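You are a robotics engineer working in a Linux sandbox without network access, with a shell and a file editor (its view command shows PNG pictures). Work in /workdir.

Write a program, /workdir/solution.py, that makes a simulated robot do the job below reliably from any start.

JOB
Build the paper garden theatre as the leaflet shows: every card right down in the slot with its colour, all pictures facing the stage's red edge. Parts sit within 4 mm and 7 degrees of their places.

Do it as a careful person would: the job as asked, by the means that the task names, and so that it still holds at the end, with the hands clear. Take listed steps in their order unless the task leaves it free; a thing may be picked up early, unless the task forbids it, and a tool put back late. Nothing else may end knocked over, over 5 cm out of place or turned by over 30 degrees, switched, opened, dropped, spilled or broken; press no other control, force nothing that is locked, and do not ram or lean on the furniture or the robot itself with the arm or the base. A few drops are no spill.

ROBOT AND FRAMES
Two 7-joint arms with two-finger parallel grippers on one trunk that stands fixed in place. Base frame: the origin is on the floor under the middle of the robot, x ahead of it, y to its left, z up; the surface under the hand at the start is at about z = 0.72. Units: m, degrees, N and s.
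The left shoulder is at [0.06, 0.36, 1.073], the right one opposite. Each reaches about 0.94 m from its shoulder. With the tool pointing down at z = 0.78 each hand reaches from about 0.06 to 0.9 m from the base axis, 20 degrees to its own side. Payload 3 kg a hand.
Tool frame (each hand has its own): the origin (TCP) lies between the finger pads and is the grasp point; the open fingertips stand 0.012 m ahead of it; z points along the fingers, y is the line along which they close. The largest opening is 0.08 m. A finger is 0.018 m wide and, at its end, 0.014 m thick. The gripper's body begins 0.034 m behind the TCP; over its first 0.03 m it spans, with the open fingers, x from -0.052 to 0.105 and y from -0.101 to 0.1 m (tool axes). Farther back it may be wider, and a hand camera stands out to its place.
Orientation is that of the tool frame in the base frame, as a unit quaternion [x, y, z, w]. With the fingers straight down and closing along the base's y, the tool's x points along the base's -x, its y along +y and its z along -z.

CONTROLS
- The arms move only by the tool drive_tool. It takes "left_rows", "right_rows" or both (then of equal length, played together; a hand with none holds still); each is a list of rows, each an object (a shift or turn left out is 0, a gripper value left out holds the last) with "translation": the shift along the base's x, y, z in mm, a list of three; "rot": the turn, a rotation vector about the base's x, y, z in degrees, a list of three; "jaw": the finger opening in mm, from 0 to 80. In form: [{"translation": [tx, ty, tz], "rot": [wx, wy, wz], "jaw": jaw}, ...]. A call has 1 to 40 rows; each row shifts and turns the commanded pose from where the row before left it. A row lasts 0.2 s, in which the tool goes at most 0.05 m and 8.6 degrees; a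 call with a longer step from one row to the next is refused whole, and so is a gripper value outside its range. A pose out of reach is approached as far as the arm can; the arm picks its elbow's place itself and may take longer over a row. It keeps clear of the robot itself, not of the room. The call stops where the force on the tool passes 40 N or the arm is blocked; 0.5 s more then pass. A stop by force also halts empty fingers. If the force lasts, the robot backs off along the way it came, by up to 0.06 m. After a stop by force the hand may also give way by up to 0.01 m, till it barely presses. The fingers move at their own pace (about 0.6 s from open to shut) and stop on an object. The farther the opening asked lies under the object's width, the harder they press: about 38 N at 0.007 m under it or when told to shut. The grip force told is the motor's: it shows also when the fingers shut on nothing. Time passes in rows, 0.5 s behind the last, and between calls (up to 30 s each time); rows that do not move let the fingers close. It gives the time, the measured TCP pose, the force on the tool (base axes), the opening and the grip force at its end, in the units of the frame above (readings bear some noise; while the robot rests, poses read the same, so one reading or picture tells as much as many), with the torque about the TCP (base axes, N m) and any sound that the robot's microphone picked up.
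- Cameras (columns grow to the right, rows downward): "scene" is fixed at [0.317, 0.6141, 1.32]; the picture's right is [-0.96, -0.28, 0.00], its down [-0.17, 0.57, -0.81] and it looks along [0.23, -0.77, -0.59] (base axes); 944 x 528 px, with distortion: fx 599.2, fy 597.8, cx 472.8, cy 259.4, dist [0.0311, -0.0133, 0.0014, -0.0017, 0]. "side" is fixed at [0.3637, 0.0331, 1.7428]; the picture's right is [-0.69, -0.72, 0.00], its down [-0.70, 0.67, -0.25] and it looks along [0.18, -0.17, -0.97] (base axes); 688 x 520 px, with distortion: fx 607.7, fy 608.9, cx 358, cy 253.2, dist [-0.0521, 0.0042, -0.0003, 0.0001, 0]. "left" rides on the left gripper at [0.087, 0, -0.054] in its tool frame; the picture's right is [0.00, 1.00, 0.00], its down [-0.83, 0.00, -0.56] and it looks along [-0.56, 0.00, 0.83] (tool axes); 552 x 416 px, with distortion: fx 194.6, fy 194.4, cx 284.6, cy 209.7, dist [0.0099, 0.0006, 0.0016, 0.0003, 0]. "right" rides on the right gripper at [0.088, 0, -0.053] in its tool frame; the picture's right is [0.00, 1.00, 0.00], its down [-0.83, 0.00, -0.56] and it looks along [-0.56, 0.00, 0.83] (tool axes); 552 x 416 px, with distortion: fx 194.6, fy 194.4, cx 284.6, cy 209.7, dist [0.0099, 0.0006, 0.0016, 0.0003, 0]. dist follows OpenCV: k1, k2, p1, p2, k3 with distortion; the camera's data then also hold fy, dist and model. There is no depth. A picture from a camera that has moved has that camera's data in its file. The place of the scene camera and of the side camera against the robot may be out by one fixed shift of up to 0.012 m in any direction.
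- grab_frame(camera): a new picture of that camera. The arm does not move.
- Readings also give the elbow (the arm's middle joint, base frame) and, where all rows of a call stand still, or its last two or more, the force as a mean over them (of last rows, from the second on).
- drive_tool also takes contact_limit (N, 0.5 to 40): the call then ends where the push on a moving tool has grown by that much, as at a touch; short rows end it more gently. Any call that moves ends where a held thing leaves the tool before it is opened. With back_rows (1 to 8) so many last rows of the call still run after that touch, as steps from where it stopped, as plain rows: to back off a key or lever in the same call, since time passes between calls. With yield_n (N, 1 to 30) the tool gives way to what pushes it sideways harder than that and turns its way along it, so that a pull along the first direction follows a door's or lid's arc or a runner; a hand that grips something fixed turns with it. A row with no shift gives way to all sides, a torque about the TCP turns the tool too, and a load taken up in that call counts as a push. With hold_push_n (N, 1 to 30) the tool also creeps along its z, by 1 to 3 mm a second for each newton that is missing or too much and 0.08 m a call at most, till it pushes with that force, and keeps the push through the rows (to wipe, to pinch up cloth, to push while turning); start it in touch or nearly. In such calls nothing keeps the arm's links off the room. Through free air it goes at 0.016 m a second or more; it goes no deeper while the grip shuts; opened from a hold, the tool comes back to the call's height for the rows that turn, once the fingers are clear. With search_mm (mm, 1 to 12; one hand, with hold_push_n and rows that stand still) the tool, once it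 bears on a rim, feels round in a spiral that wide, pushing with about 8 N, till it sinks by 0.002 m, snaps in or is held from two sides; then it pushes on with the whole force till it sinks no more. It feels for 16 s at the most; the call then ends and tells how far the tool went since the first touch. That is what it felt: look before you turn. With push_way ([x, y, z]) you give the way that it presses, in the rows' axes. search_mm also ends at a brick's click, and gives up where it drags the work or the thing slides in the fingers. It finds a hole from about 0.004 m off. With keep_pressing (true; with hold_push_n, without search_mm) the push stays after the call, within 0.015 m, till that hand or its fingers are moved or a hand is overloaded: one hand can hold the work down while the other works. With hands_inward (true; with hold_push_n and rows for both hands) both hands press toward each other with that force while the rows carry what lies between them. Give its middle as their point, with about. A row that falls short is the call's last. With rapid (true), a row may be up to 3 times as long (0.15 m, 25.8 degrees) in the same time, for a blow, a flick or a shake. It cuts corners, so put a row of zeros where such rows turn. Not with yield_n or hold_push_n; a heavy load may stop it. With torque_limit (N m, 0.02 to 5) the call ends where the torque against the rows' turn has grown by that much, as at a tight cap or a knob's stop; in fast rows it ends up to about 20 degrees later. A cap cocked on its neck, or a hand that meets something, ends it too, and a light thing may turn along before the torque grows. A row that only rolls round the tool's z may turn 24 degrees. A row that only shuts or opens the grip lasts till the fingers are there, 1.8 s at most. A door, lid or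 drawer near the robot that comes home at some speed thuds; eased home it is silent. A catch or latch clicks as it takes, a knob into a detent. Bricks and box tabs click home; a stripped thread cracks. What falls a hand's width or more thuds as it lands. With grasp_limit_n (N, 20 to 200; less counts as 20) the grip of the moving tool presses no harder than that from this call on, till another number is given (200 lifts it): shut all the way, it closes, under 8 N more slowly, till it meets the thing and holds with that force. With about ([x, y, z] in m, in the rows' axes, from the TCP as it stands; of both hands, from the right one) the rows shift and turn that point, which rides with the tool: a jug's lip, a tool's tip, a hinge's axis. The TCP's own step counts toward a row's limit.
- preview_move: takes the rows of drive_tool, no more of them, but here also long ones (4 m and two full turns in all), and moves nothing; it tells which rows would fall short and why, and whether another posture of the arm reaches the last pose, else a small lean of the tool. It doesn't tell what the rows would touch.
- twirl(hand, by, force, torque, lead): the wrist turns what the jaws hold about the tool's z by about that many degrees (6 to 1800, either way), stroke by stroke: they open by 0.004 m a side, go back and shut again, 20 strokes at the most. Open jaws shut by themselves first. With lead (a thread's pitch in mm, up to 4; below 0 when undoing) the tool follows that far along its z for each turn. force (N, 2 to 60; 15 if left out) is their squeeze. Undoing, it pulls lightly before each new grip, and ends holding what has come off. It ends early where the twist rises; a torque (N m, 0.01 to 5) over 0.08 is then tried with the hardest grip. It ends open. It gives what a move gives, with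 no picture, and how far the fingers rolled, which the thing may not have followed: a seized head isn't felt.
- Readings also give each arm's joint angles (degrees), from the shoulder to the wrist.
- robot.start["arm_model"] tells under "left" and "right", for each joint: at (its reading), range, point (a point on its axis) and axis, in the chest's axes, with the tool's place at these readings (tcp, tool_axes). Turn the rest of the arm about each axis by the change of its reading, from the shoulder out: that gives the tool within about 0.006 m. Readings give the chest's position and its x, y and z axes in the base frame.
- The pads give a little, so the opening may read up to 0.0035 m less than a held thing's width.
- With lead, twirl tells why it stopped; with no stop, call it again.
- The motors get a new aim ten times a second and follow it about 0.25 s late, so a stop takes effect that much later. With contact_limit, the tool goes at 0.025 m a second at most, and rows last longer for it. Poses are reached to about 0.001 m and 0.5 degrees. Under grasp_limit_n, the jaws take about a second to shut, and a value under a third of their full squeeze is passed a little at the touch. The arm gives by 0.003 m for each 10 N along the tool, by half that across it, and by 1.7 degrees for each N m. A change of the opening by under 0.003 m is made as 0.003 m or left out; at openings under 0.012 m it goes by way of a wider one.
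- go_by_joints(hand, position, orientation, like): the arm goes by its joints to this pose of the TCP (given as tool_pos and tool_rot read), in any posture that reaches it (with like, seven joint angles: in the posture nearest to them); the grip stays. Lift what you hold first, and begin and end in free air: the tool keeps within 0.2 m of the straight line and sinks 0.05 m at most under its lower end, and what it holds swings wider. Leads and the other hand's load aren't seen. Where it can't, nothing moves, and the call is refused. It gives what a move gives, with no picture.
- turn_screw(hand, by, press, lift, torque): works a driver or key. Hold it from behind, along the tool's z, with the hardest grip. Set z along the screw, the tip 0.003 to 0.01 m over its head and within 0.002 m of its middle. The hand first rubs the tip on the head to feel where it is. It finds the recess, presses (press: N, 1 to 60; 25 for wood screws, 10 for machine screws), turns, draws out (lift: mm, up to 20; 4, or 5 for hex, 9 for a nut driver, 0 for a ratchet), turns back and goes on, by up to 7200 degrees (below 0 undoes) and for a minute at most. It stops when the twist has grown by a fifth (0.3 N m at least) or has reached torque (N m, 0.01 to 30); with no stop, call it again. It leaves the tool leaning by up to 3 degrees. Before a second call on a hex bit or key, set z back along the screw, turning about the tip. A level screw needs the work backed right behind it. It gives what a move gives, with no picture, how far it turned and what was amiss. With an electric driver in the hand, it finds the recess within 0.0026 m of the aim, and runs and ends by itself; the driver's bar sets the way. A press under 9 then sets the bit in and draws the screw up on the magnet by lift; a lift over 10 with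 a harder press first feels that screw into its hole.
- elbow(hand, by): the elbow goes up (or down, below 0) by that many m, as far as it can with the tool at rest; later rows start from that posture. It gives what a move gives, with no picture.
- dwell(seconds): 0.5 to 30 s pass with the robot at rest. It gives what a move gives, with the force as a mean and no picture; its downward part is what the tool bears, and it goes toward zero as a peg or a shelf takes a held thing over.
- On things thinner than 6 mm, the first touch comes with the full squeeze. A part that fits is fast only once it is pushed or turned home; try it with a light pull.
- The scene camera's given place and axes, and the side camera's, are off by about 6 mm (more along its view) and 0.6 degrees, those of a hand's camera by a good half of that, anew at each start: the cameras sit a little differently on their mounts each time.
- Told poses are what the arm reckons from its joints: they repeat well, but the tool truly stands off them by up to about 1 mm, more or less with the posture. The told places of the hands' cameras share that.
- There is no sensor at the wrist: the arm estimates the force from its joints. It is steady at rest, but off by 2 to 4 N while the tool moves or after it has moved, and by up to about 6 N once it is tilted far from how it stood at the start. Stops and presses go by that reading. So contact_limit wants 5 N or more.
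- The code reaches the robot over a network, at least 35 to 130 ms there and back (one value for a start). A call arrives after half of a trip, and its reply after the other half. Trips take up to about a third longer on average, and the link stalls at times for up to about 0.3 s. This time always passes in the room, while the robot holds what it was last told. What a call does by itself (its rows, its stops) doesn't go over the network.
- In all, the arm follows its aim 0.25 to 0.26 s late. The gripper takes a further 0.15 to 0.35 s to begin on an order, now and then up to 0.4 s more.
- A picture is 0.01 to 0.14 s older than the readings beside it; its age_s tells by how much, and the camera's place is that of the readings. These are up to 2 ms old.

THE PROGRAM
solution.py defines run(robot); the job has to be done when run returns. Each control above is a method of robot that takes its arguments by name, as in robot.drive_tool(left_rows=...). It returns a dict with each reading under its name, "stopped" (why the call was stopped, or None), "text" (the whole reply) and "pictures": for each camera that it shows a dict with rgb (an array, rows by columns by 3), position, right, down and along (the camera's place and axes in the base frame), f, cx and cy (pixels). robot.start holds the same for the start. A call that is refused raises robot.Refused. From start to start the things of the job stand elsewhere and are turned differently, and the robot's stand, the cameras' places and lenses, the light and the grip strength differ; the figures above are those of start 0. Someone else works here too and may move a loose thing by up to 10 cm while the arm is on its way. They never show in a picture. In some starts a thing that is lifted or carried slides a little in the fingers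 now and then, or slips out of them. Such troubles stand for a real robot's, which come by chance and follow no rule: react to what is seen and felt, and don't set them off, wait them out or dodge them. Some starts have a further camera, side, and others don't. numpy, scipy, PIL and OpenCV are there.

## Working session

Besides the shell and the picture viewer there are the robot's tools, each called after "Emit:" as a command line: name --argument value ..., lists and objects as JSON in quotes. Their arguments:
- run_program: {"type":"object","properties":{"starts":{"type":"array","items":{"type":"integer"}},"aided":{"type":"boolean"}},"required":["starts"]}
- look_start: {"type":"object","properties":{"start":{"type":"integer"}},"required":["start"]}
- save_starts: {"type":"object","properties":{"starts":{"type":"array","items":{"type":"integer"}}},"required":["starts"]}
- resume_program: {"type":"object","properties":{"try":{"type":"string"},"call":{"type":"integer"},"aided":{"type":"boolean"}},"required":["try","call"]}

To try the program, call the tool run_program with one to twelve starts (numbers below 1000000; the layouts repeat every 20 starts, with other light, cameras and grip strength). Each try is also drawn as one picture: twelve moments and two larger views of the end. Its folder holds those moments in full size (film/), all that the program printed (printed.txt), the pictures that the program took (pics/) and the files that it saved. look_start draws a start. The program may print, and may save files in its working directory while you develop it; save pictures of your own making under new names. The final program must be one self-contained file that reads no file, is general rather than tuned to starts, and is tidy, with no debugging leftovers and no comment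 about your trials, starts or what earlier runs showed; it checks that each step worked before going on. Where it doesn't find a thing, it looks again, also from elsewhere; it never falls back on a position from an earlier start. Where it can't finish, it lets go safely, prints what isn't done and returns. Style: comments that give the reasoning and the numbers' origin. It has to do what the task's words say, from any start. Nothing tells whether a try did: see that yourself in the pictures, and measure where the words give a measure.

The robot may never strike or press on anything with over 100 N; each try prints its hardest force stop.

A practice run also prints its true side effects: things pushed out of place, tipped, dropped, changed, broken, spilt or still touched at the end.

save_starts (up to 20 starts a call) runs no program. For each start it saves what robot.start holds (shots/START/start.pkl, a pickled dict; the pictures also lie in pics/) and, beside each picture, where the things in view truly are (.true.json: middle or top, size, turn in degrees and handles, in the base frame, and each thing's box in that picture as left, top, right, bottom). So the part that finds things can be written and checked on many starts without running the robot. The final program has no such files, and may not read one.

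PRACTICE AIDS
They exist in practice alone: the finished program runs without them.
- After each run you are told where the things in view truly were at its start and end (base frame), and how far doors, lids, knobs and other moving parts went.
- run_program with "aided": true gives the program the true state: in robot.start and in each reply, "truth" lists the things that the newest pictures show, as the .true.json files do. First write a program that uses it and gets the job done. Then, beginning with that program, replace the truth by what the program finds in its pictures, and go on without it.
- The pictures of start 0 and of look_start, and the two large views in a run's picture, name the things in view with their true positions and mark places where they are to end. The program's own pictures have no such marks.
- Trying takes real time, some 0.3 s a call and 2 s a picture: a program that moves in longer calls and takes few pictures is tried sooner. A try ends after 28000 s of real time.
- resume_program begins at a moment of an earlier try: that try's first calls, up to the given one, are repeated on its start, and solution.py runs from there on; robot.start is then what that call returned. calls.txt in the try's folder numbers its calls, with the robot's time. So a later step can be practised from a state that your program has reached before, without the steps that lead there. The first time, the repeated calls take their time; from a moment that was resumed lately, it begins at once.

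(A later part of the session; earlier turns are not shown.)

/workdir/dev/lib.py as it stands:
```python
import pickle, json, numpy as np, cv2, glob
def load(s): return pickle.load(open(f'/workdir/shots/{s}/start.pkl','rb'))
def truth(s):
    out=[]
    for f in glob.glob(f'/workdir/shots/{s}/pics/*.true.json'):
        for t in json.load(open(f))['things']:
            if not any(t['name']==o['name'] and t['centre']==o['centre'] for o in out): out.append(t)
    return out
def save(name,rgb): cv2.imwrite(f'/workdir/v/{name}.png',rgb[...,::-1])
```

View /workdir/v/a.png

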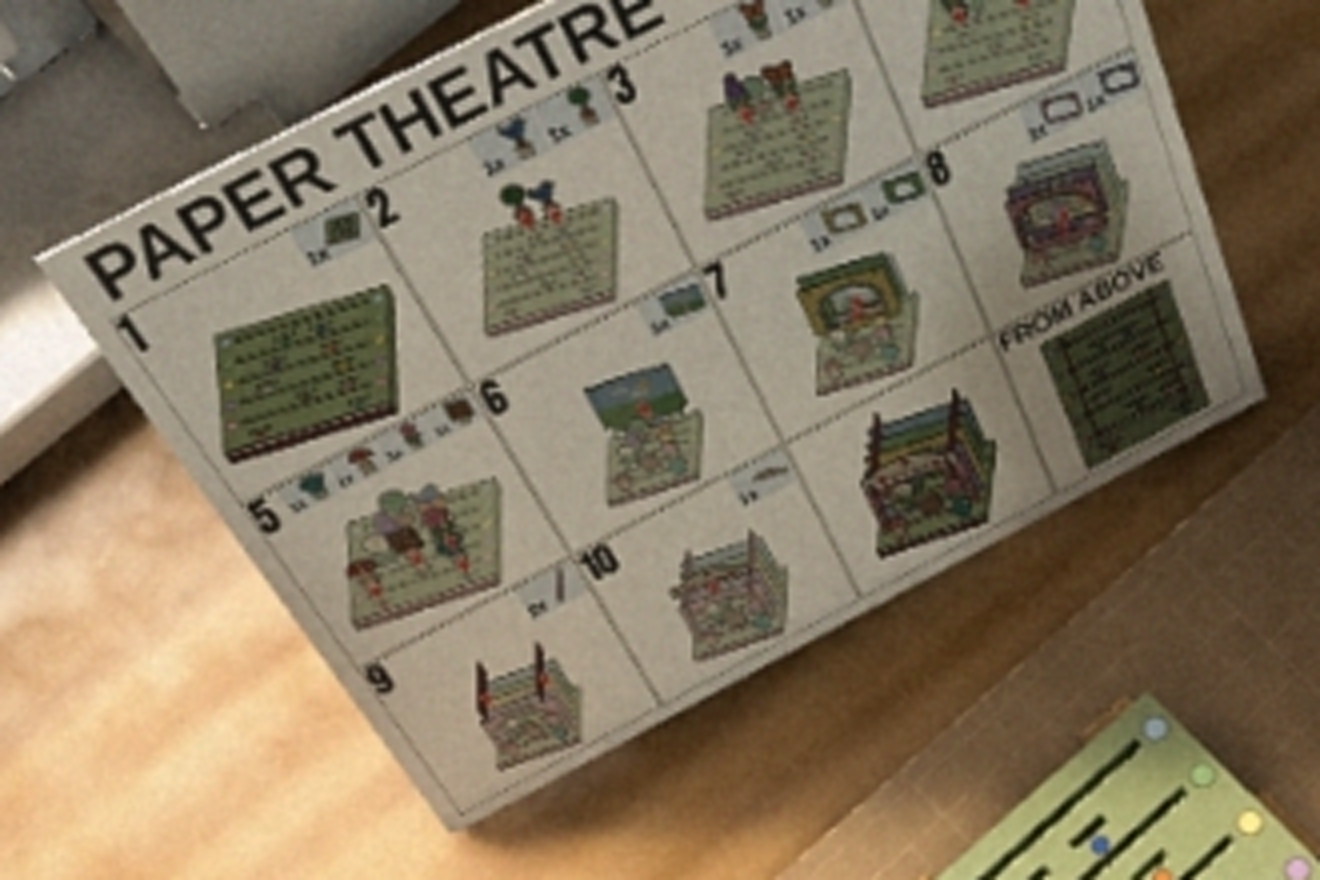

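View /workdir/v/b.png

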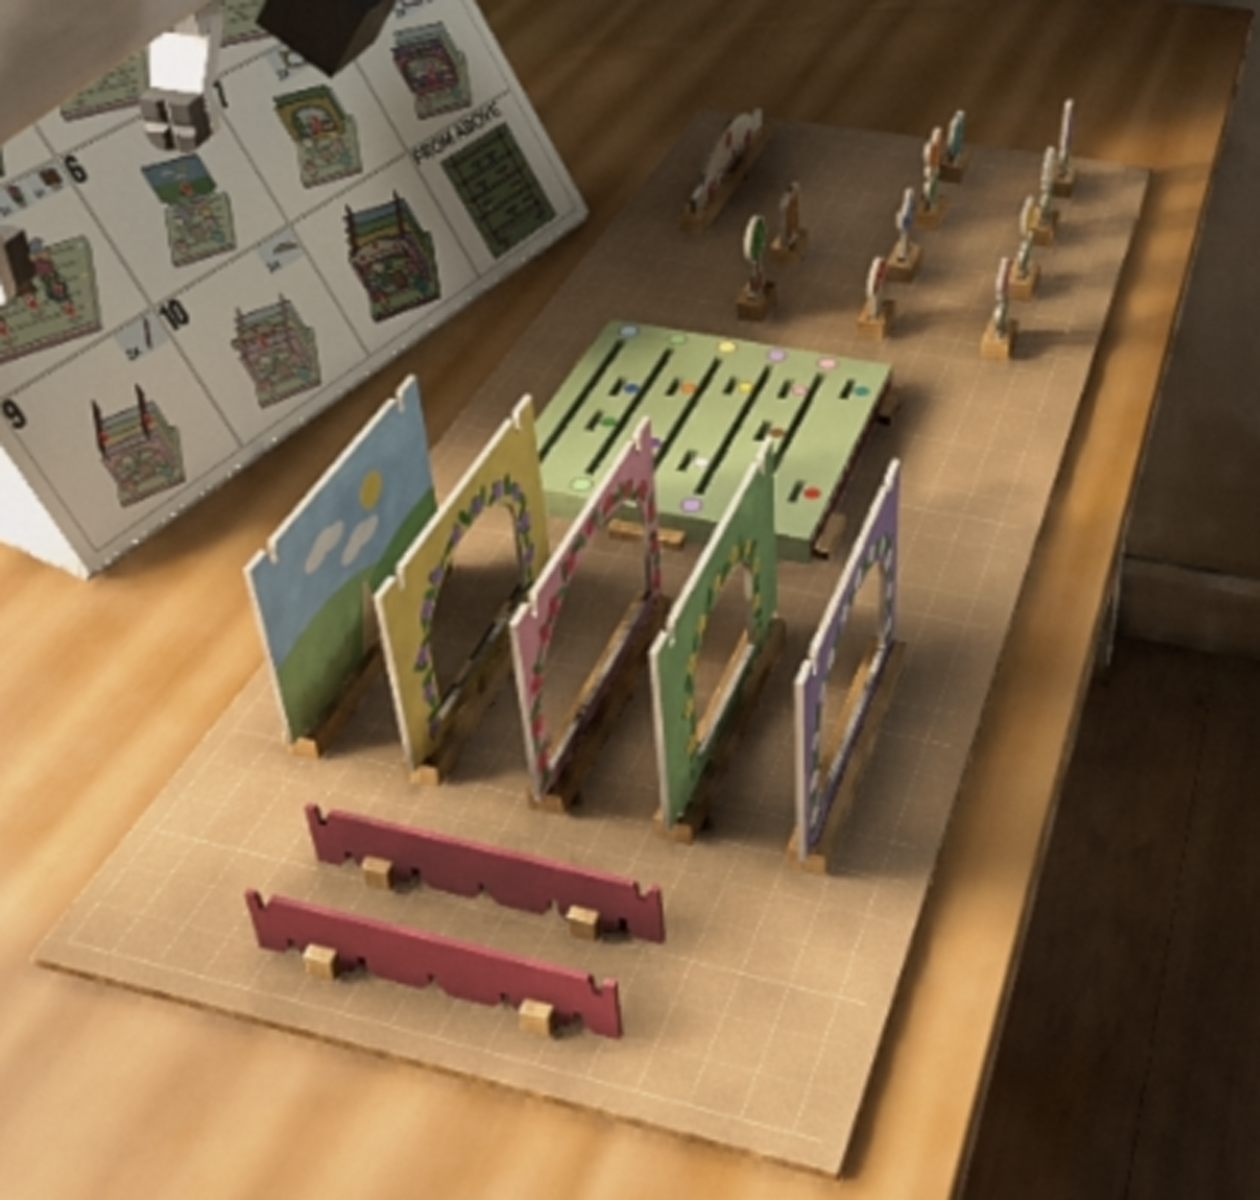

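```bash
cd /workdir; python3 -c "
import sys; sys.path.insert(0,'dev')
from lib import *
for s in range(20):
    T=truth(s)
    g=lambda n:[t['centre'][:2]+[t['yaw']] for t in T if t['name']==n]
    print(s,len(T),g('card rose'),g('card backdrop'),g('card comb'),[a[0] for a in g('card arch')])
for k in range(2):
  ims=[]
  for s in range(k*10,k*10+10):
    d=load(s); im=cv2.resize(d['pictures']['side']['rgb'],(480,363)); cv2.putText(im,str(s),(5,25),0,1,(255,255,0),2); ims.append(im)
  ims+= [np.zeros_like(ims[0])]*2
  save(f'm{k}',np.vstack([np.hstack(ims[i*4:i*4+4]) for i in range(3)]))
"
```

```text
0 16 [[0.465, -0.26, -90.0]] [[0.692, 0.08, -90.0]] [[0.58, 0.195, 0.0]] [0.518, 0.634, 0.46, 0.576]
1 16 [[0.615, -0.16, -90.0]] [[0.842, 0.18, -90.0]] [[0.73, 0.295, 0.0]] [0.668, 0.784, 0.61, 0.726]
2 16 [[0.565, -0.36, -90.0]] [[0.792, -0.02, -90.0]] [[0.68, 0.095, 0.0]] [0.618, 0.734, 0.56, 0.676]
3 16 [[0.615, -0.31, -90.0]] [[0.842, 0.03, -90.0]] [[0.73, 0.145, 0.0]] [0.668, 0.784, 0.61, 0.726]
4 16 [[0.515, -0.21, -90.0]] [[0.742, 0.13, -90.0]] [[0.63, 0.245, 0.0]] [0.568, 0.684, 0.51, 0.626]
5 16 [[0.515, -0.26, -90.0]] [[0.742, 0.08, -90.0]] [[0.63, 0.195, 0.0]] [0.568, 0.684, 0.51, 0.626]
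6 16 [[0.515, -0.31, -90.0]] [[0.742, 0.03, -90.0]] [[0.63, 0.145, 0.0]] [0.568, 0.684, 0.51, 0.626]
7 16 [[0.415, -0.26, -90.0]] [[0.642, 0.08, -90.0]] [[0.53, 0.195, 0.0]] [0.468, 0.584, 0.41, 0.526]
8 16 [[0.415, -0.31, -90.0]] [[0.642, 0.03, -90.0]] [[0.53, 0.145, 0.0]] [0.468, 0.584, 0.41, 0.526]
9 16 [[0.515, -0.36, -90.0]] [[0.742, -0.02, -90.0]] [[0.63, 0.095, 0.0]] [0.568, 0.684, 0.51, 0.626]
10 16 [[0.515, -0.21, -90.0]] [[0.742, 0.13, -90.0]] [[0.63, 0.245, 0.0]] [0.568, 0.684, 0.51, 0.626]
11 16 [[0.465, -0.16, -90.0]] [[0.692, 0.18, -90.0]] [[0.58, 0.295, 0.0]] [0.518, 0.634, 0.46, 0.576]
12 16 [[0.465, -0.16, -90.0]] [[0.692, 0.18, -90.0]] [[0.58, 0.295, 0.0]] [0.518, 0.634, 0.46, 0.576]
13 16 [[0.615, -0.16, -90.0]] [[0.842, 0.18, -90.0]] [[0.73, 0.295, 0.0]] [0.668, 0.784, 0.61, 0.726]
14 16 [[0.415, -0.16, -90.0]] [[0.642, 0.18, -90.0]] [[0.53, 0.295, 0.0]] [0.468, 0.584, 0.41, 0.526]
15 16 [[0.465, -0.36, -90.0]] [[0.692, -0.02, -90.0]] [[0.58, 0.095, 0.0]] [0.518, 0.634, 0.46, 0.576]
16 16 [[0.415, -0.31, -90.0]] [[0.642, 0.03, -90.0]] [[0.53, 0.145, 0.0]] [0.468, 0.584, 0.41, 0.526]
17 16 [[0.465, -0.21, -90.0]] [[0.692, 0.13, -90.0]] [[0.58, 0.245, 0.0]] [0.518, 0.634, 0.46, 0.576]
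18 16 [[0.615, -0.21, -90.0]] [[0.842, 0.13, -90.0]] [[0.73, 0.245, 0.0]] [0.668, 0.784, 0.61, 0.726]
19 16 [[0.515, -0.26, -90.0]] [[0.742, 0.08, -90.0]] [[0.63, 0.195, 0.0]] [0.568, 0.684, 0.51, 0.626]
```

View /workdir/v/m0.png

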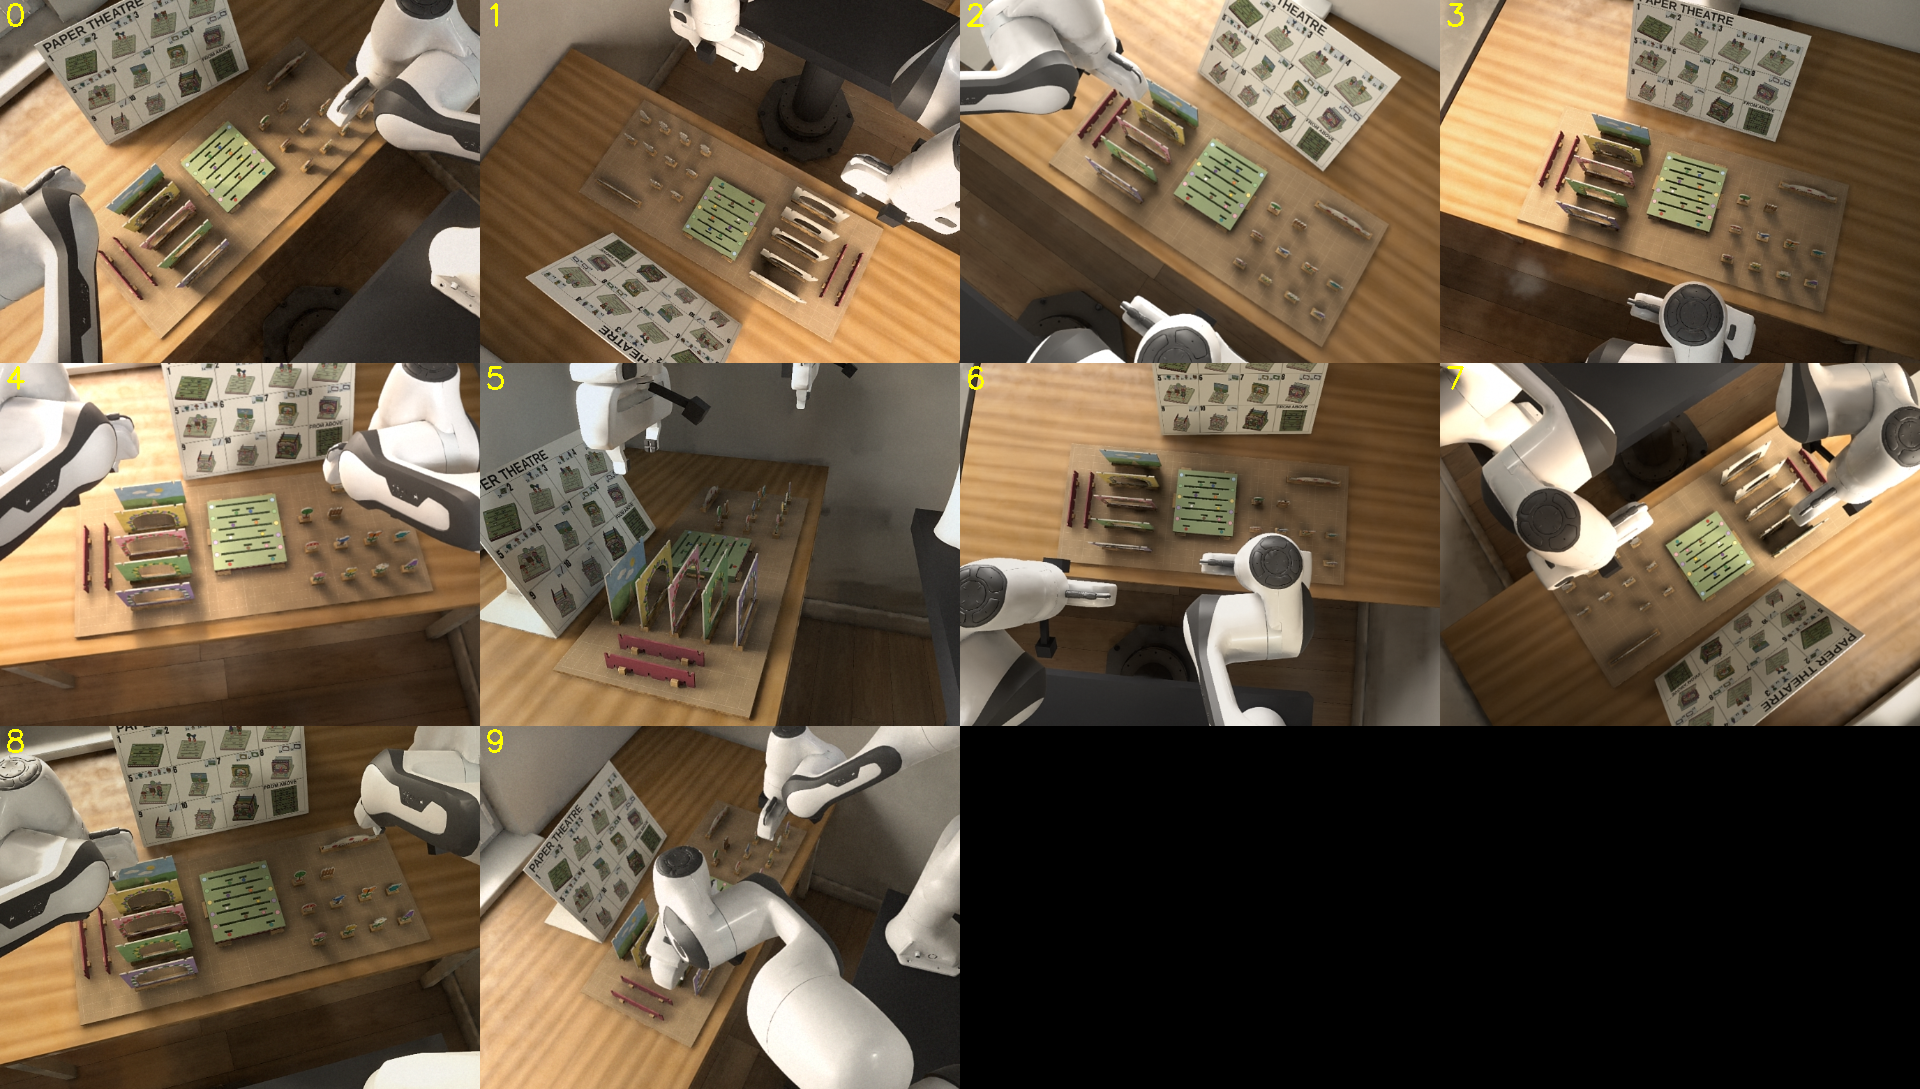

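View /workdir/v/m1.png

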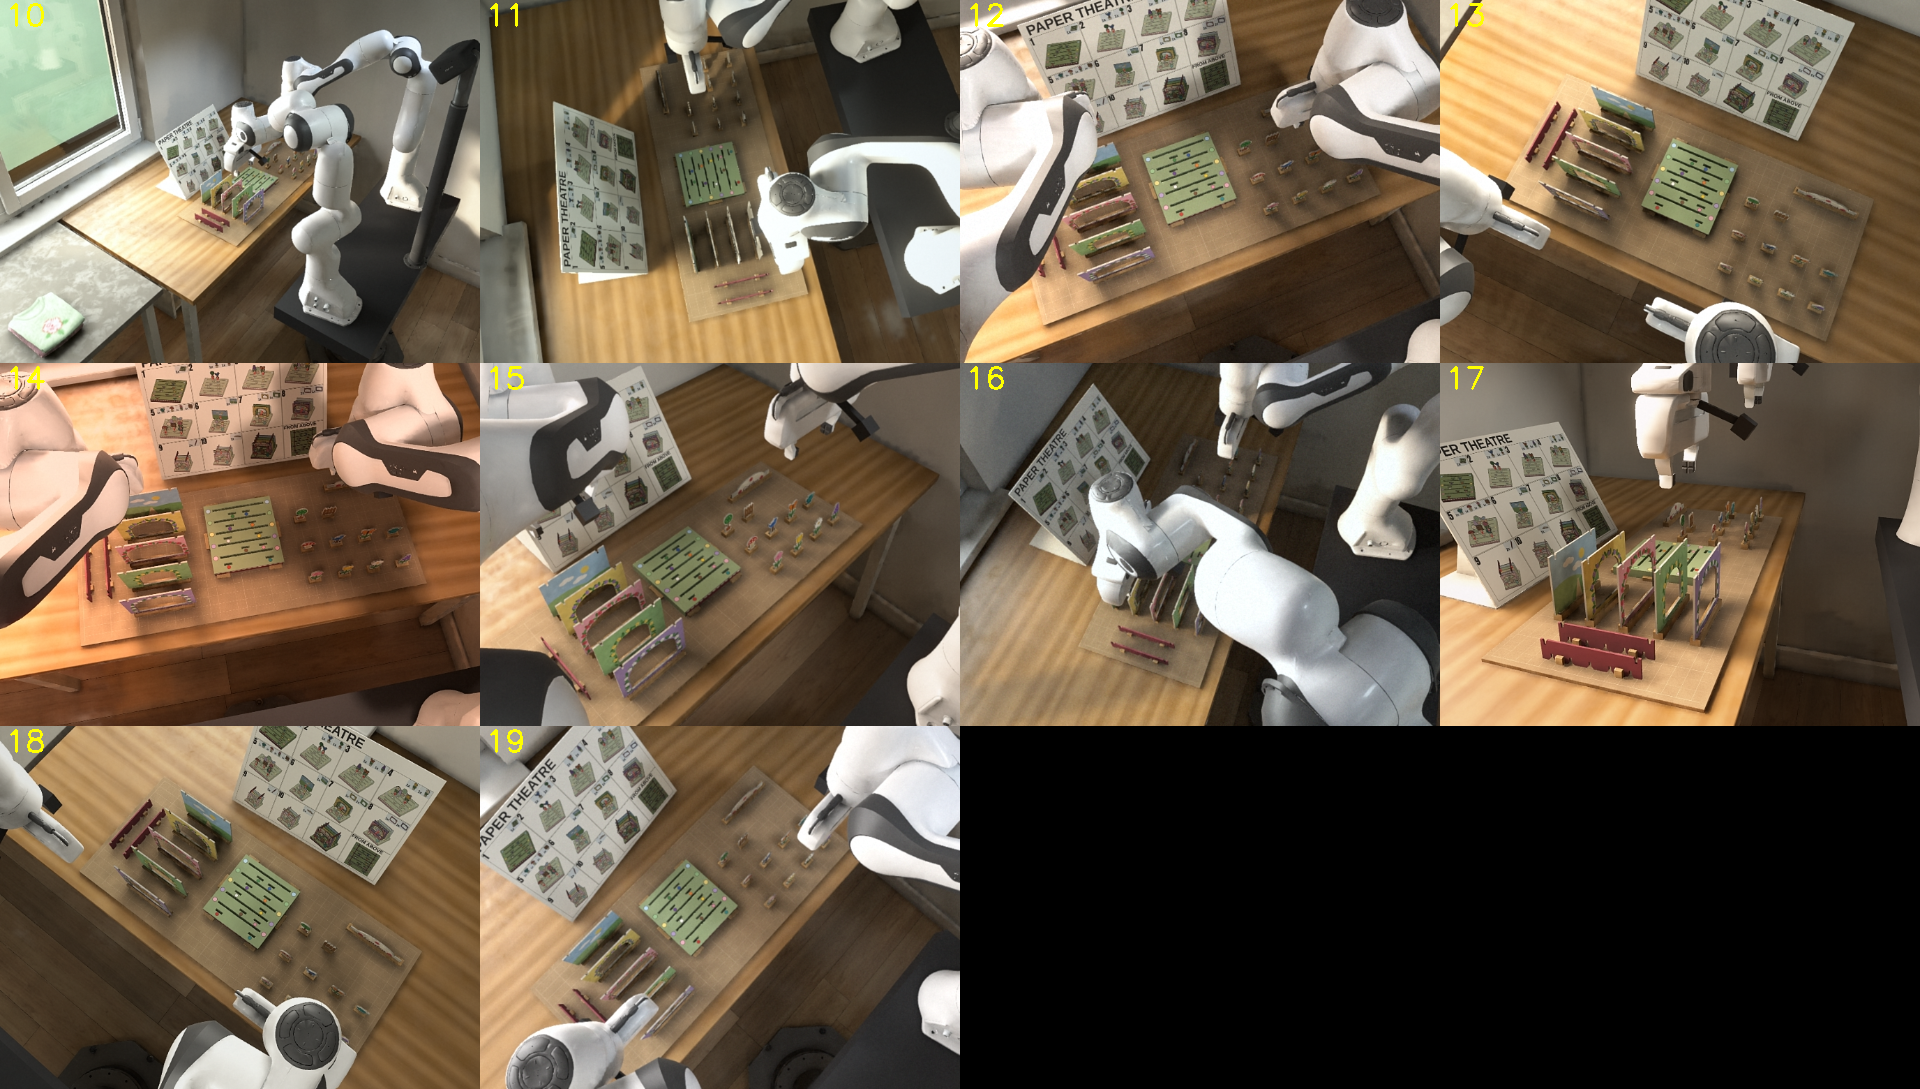

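```bash
cd /workdir; cat >> dev/lib.py <<'E'
def project(p,P):
    P=np.asarray(P,float); d=P-np.asarray(p['position'])
    x=d@np.asarray(p['right']); y=d@np.asarray(p['down']); z=d@np.asarray(p['along'])
    x=x/z;y=y/z; k1,k2,p1,p2,k3=p['dist']; r2=x*x+y*y
    f=1+k1*r2+k2*r2*r2+k3*r2**3
    xd=x*f+2*p1*x*y+p2*(r2+2*x*x); yd=y*f+p1*(r2+2*y*y)+2*p2*x*y
    return np.stack([p['f']*xd+p['cx'],p['fy']*yd+p['cy']],-1)
def ortho(p,o,u,v,w,h,res):
    # o: centre, u: image right, v: image down
    a=(np.arange(w)-(w-1)/2)*res; b=(np.arange(h)-(h-1)/2)*res
    P=np.asarray(o)+a[None,:,None]*np.asarray(u)+b[:,None,None]*np.asarray(v)
    uv=project(p,P).astype(np.float32)
    return cv2.remap(p['rgb'],uv[...,0],uv[...,1],cv2.INTER_CUBIC)
def loadpic(f):
    p=json.load(open(f[:-4]+'.json')); p['rgb']=cv2.imread(f)[...,::-1].copy()
    for k in ('position','right','down','along','dist'): p[k]=np.array(p[k],float)
    return p
E
python3 -c "
import sys; sys.path.insert(0,'dev')
from lib import *
ims=[]
for s in range(20):
    T=truth(s); r=[t for t in T if t['name']=='card rose'][0]['centre']
    d=load(s)
    c='side' if s not in (5,9,10,16,17) else 'scene'
    im=ortho(d['pictures'][c],[r[0]+0.11,r[1]+0.15,0.74],[0,-1,0],[-1,0,0],380,380,0.0006); cv2.putText(im,str(s),(5,25),0,1,(255,255,0),2); ims.append(im)
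save('m0',np.vstack([np.hstack(ims[i*5:i*5+5]) for i in range(4)]))
"
```

```text
(no output)
```

View /workdir/v/m0.png

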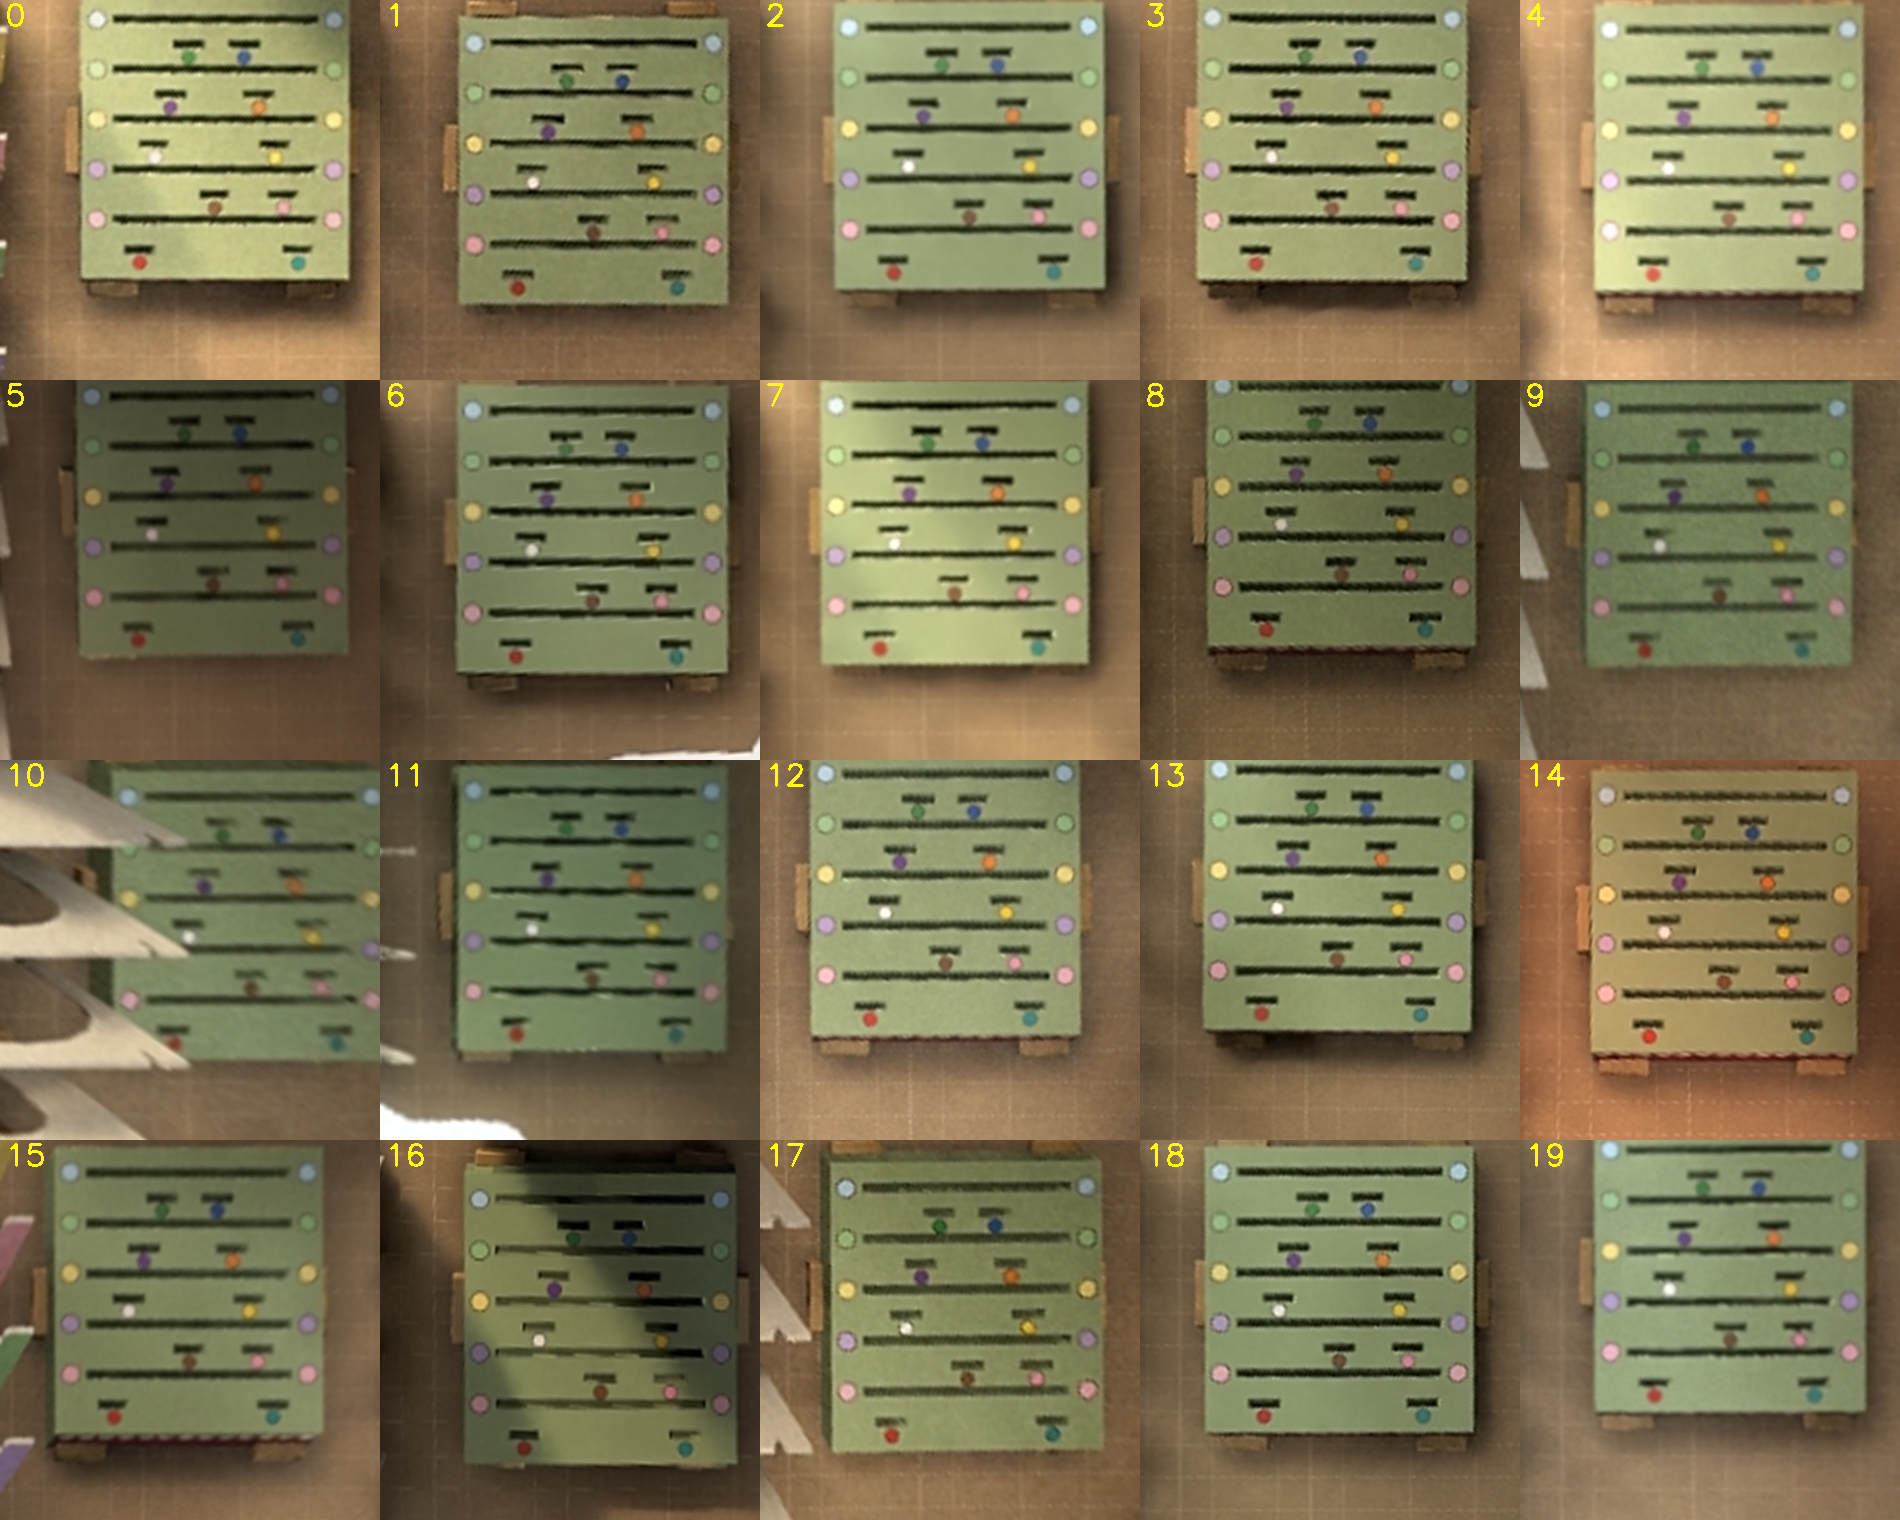

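Emit:
look_start --start 14

```text
clock: 0.0
left_tool_pos: [0.5205, 0.2404, 1.041]
left_tool_rot: [0.0, 1.0, 0.0, 0.0]
left_wrist_force: [0.0, 0.0, 0.0]
left_wrist_torque: [0.0, 0.0, 0.0]
left_grip_width: 0.08
left_gripper_force: 0.1
left_joint angles: [8.7, -10.3, 5.8, 134.9, 1.3, 55.3, 13.6]
left_elbow: [0.0828, 0.348, 1.3989]
right_tool_pos: [0.5494, -0.2481, 0.9751]
right_tool_rot: [0.0, 1.0, 0.0, 0.0]
right_wrist_force: [0.0, 0.0, 0.0]
right_wrist_torque: [0.0, 0.0, 0.0]
right_grip_width: 0.08
right_gripper_force: 0.0
right_joint angles: [6.1, -0.4, 6.8, 134.3, 0.1, 46.0, 12.9]
right_elbow: [0.1379, -0.342, 1.389]
chest position: [0.0, -0.0, 1.073]
chest axes: [[1.0, 0.0, 0.0], [0.0, 1.0, 0.0], [0.0, 0.0, 1.0]]
pictures: runs/002_start14/pics/000_scene.png, runs/002_start14/pics/000_right.png, runs/002_start14/pics/000_left.png, runs/002_start14/pics/000_side.png
```

View /workdir/runs/002_start14/pics/000_side.png

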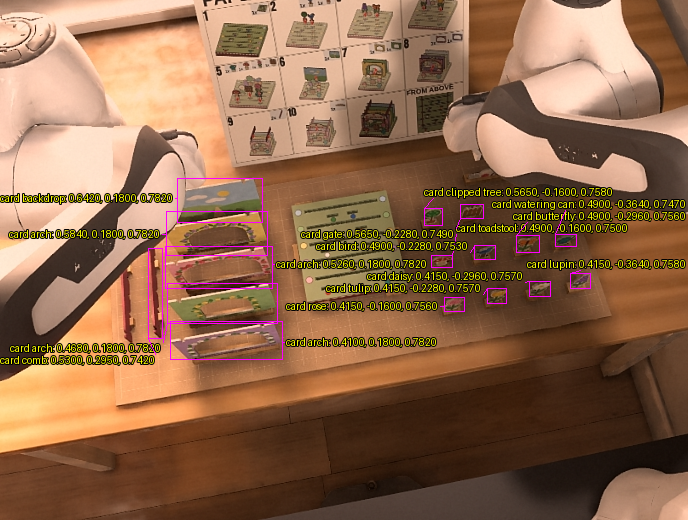

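```bash
cd /workdir; python3 -c "
import sys; sys.path.insert(0,'dev')
from lib import *
ims=[]
for s in range(20):
    d=load(s); im=cv2.resize(d['pictures']['scene']['rgb'],(472,264)); cv2.putText(im,str(s),(5,25),0,1,(255,255,0),2); ims.append(im)
save('m0',np.vstack([np.hstack(ims[i*4:i*4+4]) for i in range(5)]))
"
```

```text
(no output)
```

View /workdir/v/m0.png

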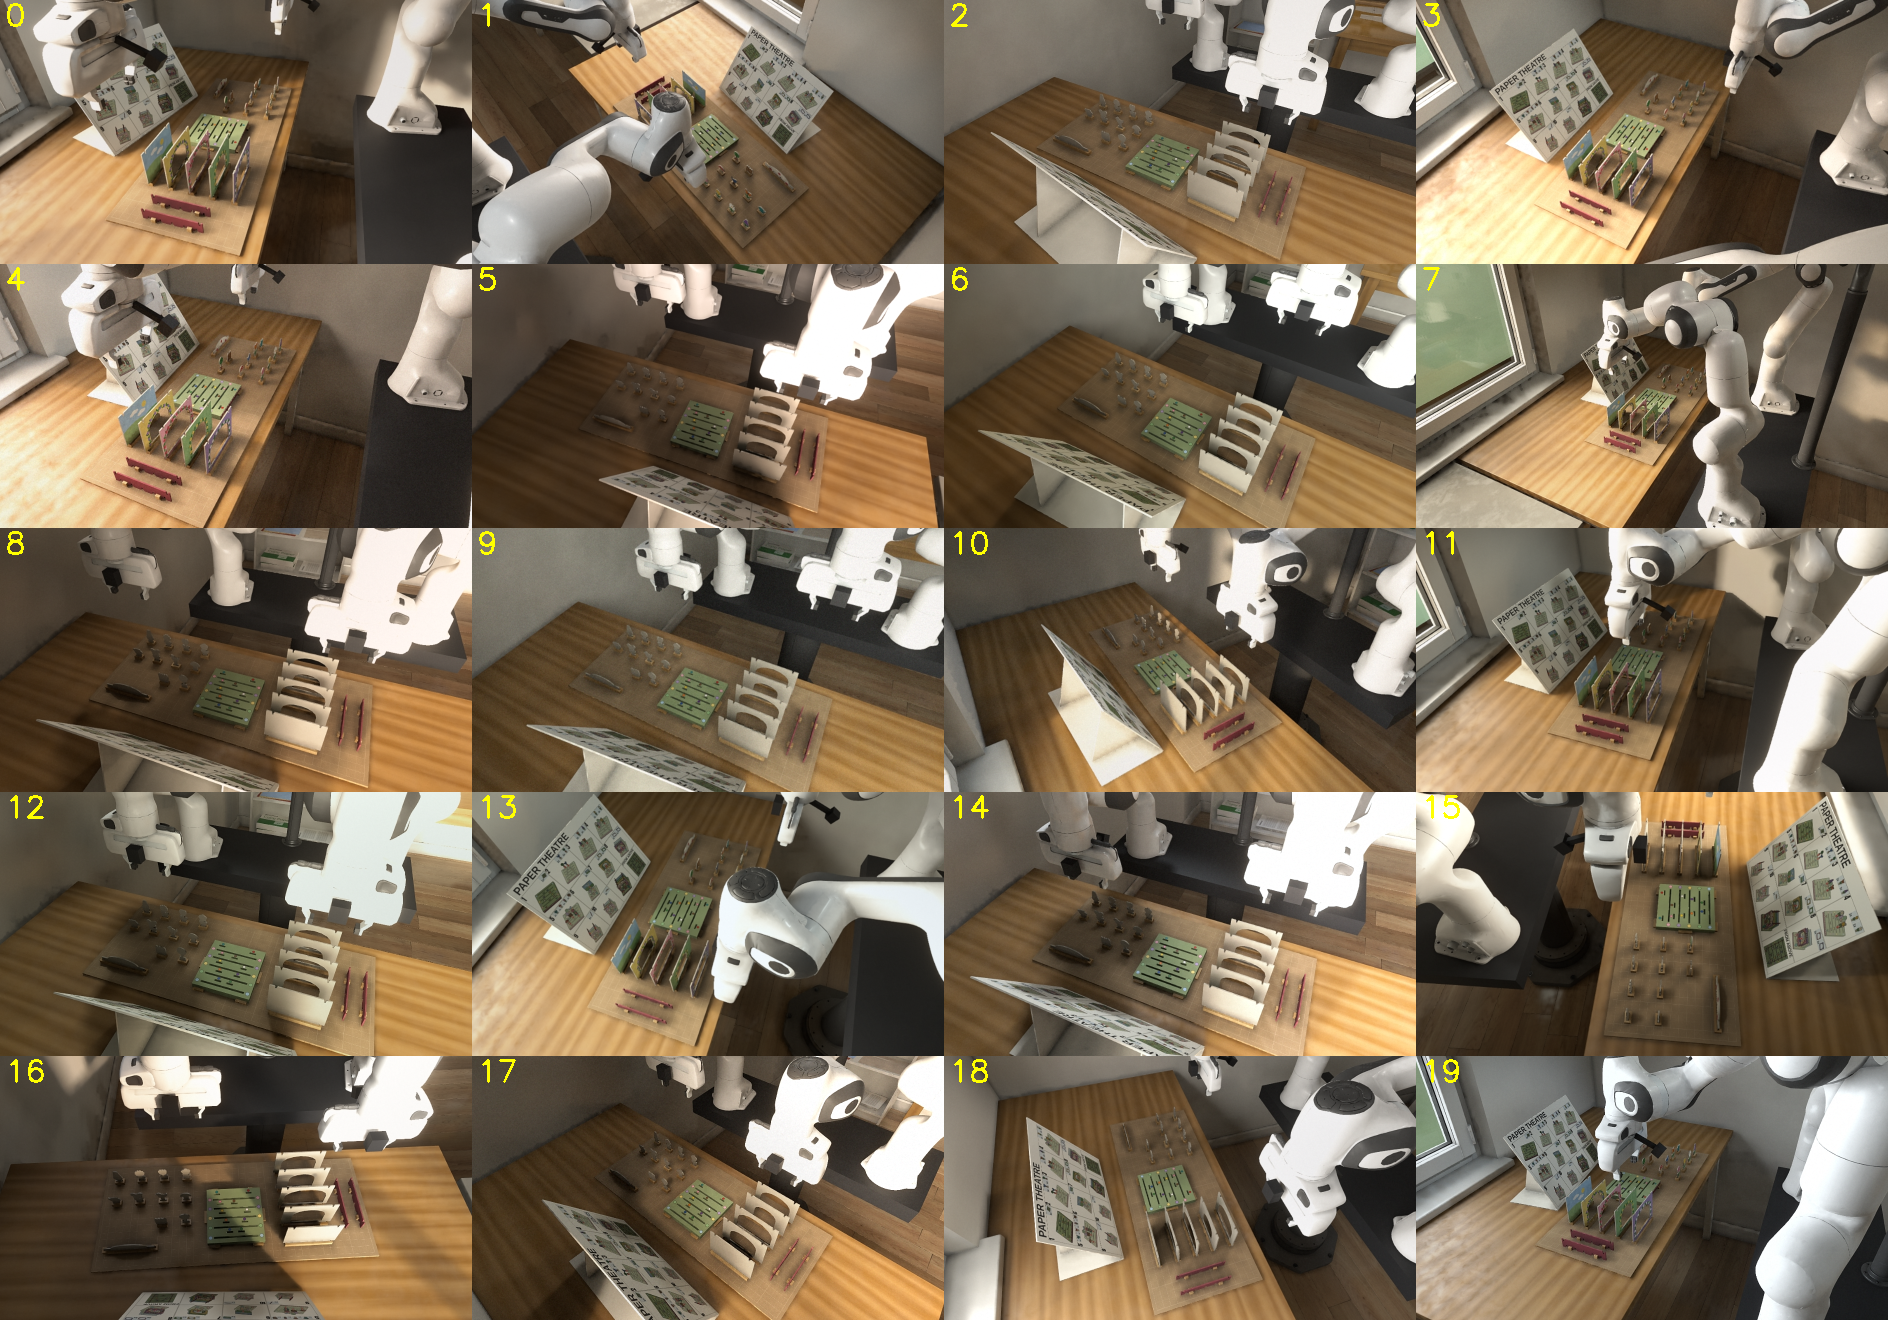

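```bash
cd /workdir; cat >> dev/lib.py <<'E'
def ray(p,uv):
    K=np.array([[p['f'],0,p['cx']],[0,p['fy'],p['cy']],[0,0,1]])
    n=cv2.undistortPoints(np.array(uv,float).reshape(-1,1,2),K,np.asarray(p['dist'],float)).reshape(-1,2)
    d=n[:,:1]*np.asarray(p['right'])+n[:,1:]*np.asarray(p['down'])+np.asarray(p['along'])
    return d/np.linalg.norm(d,axis=1,keepdims=True)
def tri(obs):
    A=np.zeros((3,3));b=np.zeros(3)
    for p,uv in obs:
        d=ray(p,uv)[0]; M=np.eye(3)-np.outer(d,d); A+=M; b+=M@np.asarray(p['position'])
    return np.linalg.solve(A,b)
def onplane(p,uv,n,c):
    d=ray(p,uv); o=np.asarray(p['position']); n=np.asarray(n,float)
    return o+d*((c-o@n)/(d@n))[:,None]
E
python3 -c "
import sys; sys.path.insert(0,'dev')
from lib import *
d=load(0); S=d['pictures']['scene']; D=d['pictures']['side']; L=d['pictures']['left']
print(tri([(S,(200+90/3,120+578/3)),(D,(40+448/4,830/4))]))
print(tri([(S,(200+587/3,120+213/3)),(D,(40+1265/4,397/4))]))
print(tri([(S,(317,47)),(D,(40+1265/4,397/4))]))
print(onplane(D,[(40+448/4,830/4),(40+1265/4,397/4)],(0,0,1),0.72))
for z in (0.9,0.92,0.94,0.96): print(onplane(D,[(40+35/4,255/4)],(0,0,1),z),onplane(S,[(317,47)],(0,0,1),z))
print(tri([(S,(200+740/3,120+130/3)),(D,(418,90))]))
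"
```

```text
[0.86666694 0.05816732 0.71640482]
[ 0.76495095 -0.34963121  0.72156066]
[ 0.71165953 -0.19762472  1.04417177]
[[ 0.8663521   0.05860487  0.72      ]
 [ 0.76614414 -0.35012262  0.72      ]]
[[1.08142098 0.02280924 0.9       ]] [[ 1.05673447 -0.62655907  0.9       ]]
[[1.06438916 0.02305345 0.92      ]] [[ 1.02150902 -0.56748007  0.92      ]]
[[1.04735734 0.02329765 0.94      ]] [[ 0.98628357 -0.50840106  0.94      ]]
[[1.03032551 0.02354186 0.96      ]] [[ 0.95105812 -0.44932206  0.96      ]]
[ 0.6854729  -0.43029174  0.7558055 ]
```

```bash
cd /workdir; cat > dev/base.py <<'E'
import numpy as np, cv2, pickle
from scipy.spatial.transform import Rotation as Rot
np.set_printoptions(precision=4,suppress=True,linewidth=200)
DOWN=Rot.from_quat([0,1,0,0])
def ori(yaw=0,pitch=0):
    # pitch>0: fingers lean away from the camera side
    return Rot.from_euler('z',yaw,degrees=True)*Rot.from_euler('y',-pitch,degrees=True)*DOWN
class B:
    def __init__(s,robot): s.r=robot; s.last=robot.start; s.n=0; s.log=[]
    def pose(s,h): return np.array(s.last[h+'_tool_pos']),Rot.from_quat(s.last[h+'_tool_rot'])
    def drive(s,h,rows,**k):
        s.last=s.r.drive_tool(**{h+'_rows':rows},**k); return s.last
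    def move(s,h,p,R=None,jaw=None,step=0.04,still=0,**k):
        p0,R0=s.pose(h); R=R0 if R is None else R
        d=np.array(p)-p0; w=(R*R0.inv()).as_rotvec(degrees=True)
        n=int(max(1,np.ceil(np.linalg.norm(d)/step),np.ceil(np.linalg.norm(w)/8)))
        row={'translation':(d*1000/n).tolist(),'rot':(w/n).tolist()}
        if jaw is not None: row['jaw']=jaw
        r=s.drive(h,[row]*n+[{}]*still,**k)
        p1,R1=s.pose(h)
        print(h,'to',np.array(p),'err',(p1-p)*1000,(R1*R.inv()).as_rotvec(degrees=True),'F',r[h+'_wrist_force'],'w',r[h+'_grip_width'],r['stopped'],'t',r['clock'],list(r.get('pictures',{})))
        return r
    def grab(s,c,name):
        r=s.r.grab_frame(camera=c); p=dict(r['pictures'][c]); 
        for k in r:
            if k.startswith(c+'_'): p[k[len(c)+1:]]=r[k]
        p['truth']=r.get('truth')
        pickle.dump(p,open(name+'.pkl','wb')); return p
E
cat > dev/e1.py <<'E'
def run(robot):
    b=B(robot)
    h='right'
    bl=np.array([0.866,0.058,0.72]); br=np.array([0.765,-0.35,0.72])
    u=(br-bl)/np.linalg.norm(br-bl); f=np.array([-u[1],u[0],0]); up=f*np.sin(np.radians(35))+np.array([0,0,np.cos(np.radians(35))])
    n=np.cross(u,up)
    print(u,f,up,n)
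    yaw=np.degrees(np.arctan2(f[1],f[0]))
    R=ori(yaw,30)
    r=b.move('left',[0.5,0.4,1.05],ori(0))
    print(r['text'])
    b.move(h,[0.6,-0.3,1.0],R)
    for j,v in enumerate((0.225,0.14,0.06)):
        for i,a in enumerate((0.35,0.21,0.07) if j%2==0 else (0.07,0.21,0.35)):
            if j==2 and a<0.1: a=0.16
            cam=bl+u*a+up*v+n*(0.135 if j<2 else 0.15)
            if j==2: cam[2]+=0.02
            tcp=cam-R.apply([0.088,0,-0.053])
            print('clear',(tcp-bl)@n)
            b.move(h,tcp,R)
            b.grab(h,f'leaf{j}{i}')
    b.move(h,[0.6,-0.2,0.95],ori(0))
    for k,(p,yaw,pitch) in enumerate([([0.58,-0.12,0.85],0,0),([0.56,-0.12,0.80],0,-20),([0.60,-0.13,0.82],0,-30),([0.60,-0.13,0.90],0,-30),([0.6,-0.14,0.85],90,0),([0.6,-0.14,0.80],90,0),([0.6,-0.3,0.85],90,0),([0.5,-0.3,0.83],0,0),([0.44,-0.29,0.80],0,20),([0.44,-0.43,0.80],0,20),([0.52,-0.43,0.82],0,10),([0.52,-0.29,0.82],0,10),([0.59,-0.29,0.81],0,10),([0.64,-0.43,0.81],0,20),([0.655,-0.43,0.77],0,20)]):
        b.move(h,p,ori(yaw,pitch)); b.grab(h,f'r{k}')
    b.move(h,[0.6,-0.4,0.9],ori(0))
    b.move(h,[0.45,-0.4,1.0],ori(0))
    h='left'
    for k,(p,yaw,pitch) in enumerate([([0.58,0.28,0.9],-90,0),([0.58,0.27,0.80],-90,20),([0.58,0.265,0.77],-90,25),([0.58,0.22,0.9],-90,0),([0.58,0.1,0.9],-90,0),([0.5,0.08,0.9],0,0),([0.41,0.08,0.88],0,0),([0.41,0.08,0.79],0,30)]):
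        b.move(h,p,ori(yaw,pitch)); b.grab(h,f'l{k}')
    print(b.last['text'])
E
cat dev/base.py dev/e1.py > solution.py
```

```text
(no output)
```

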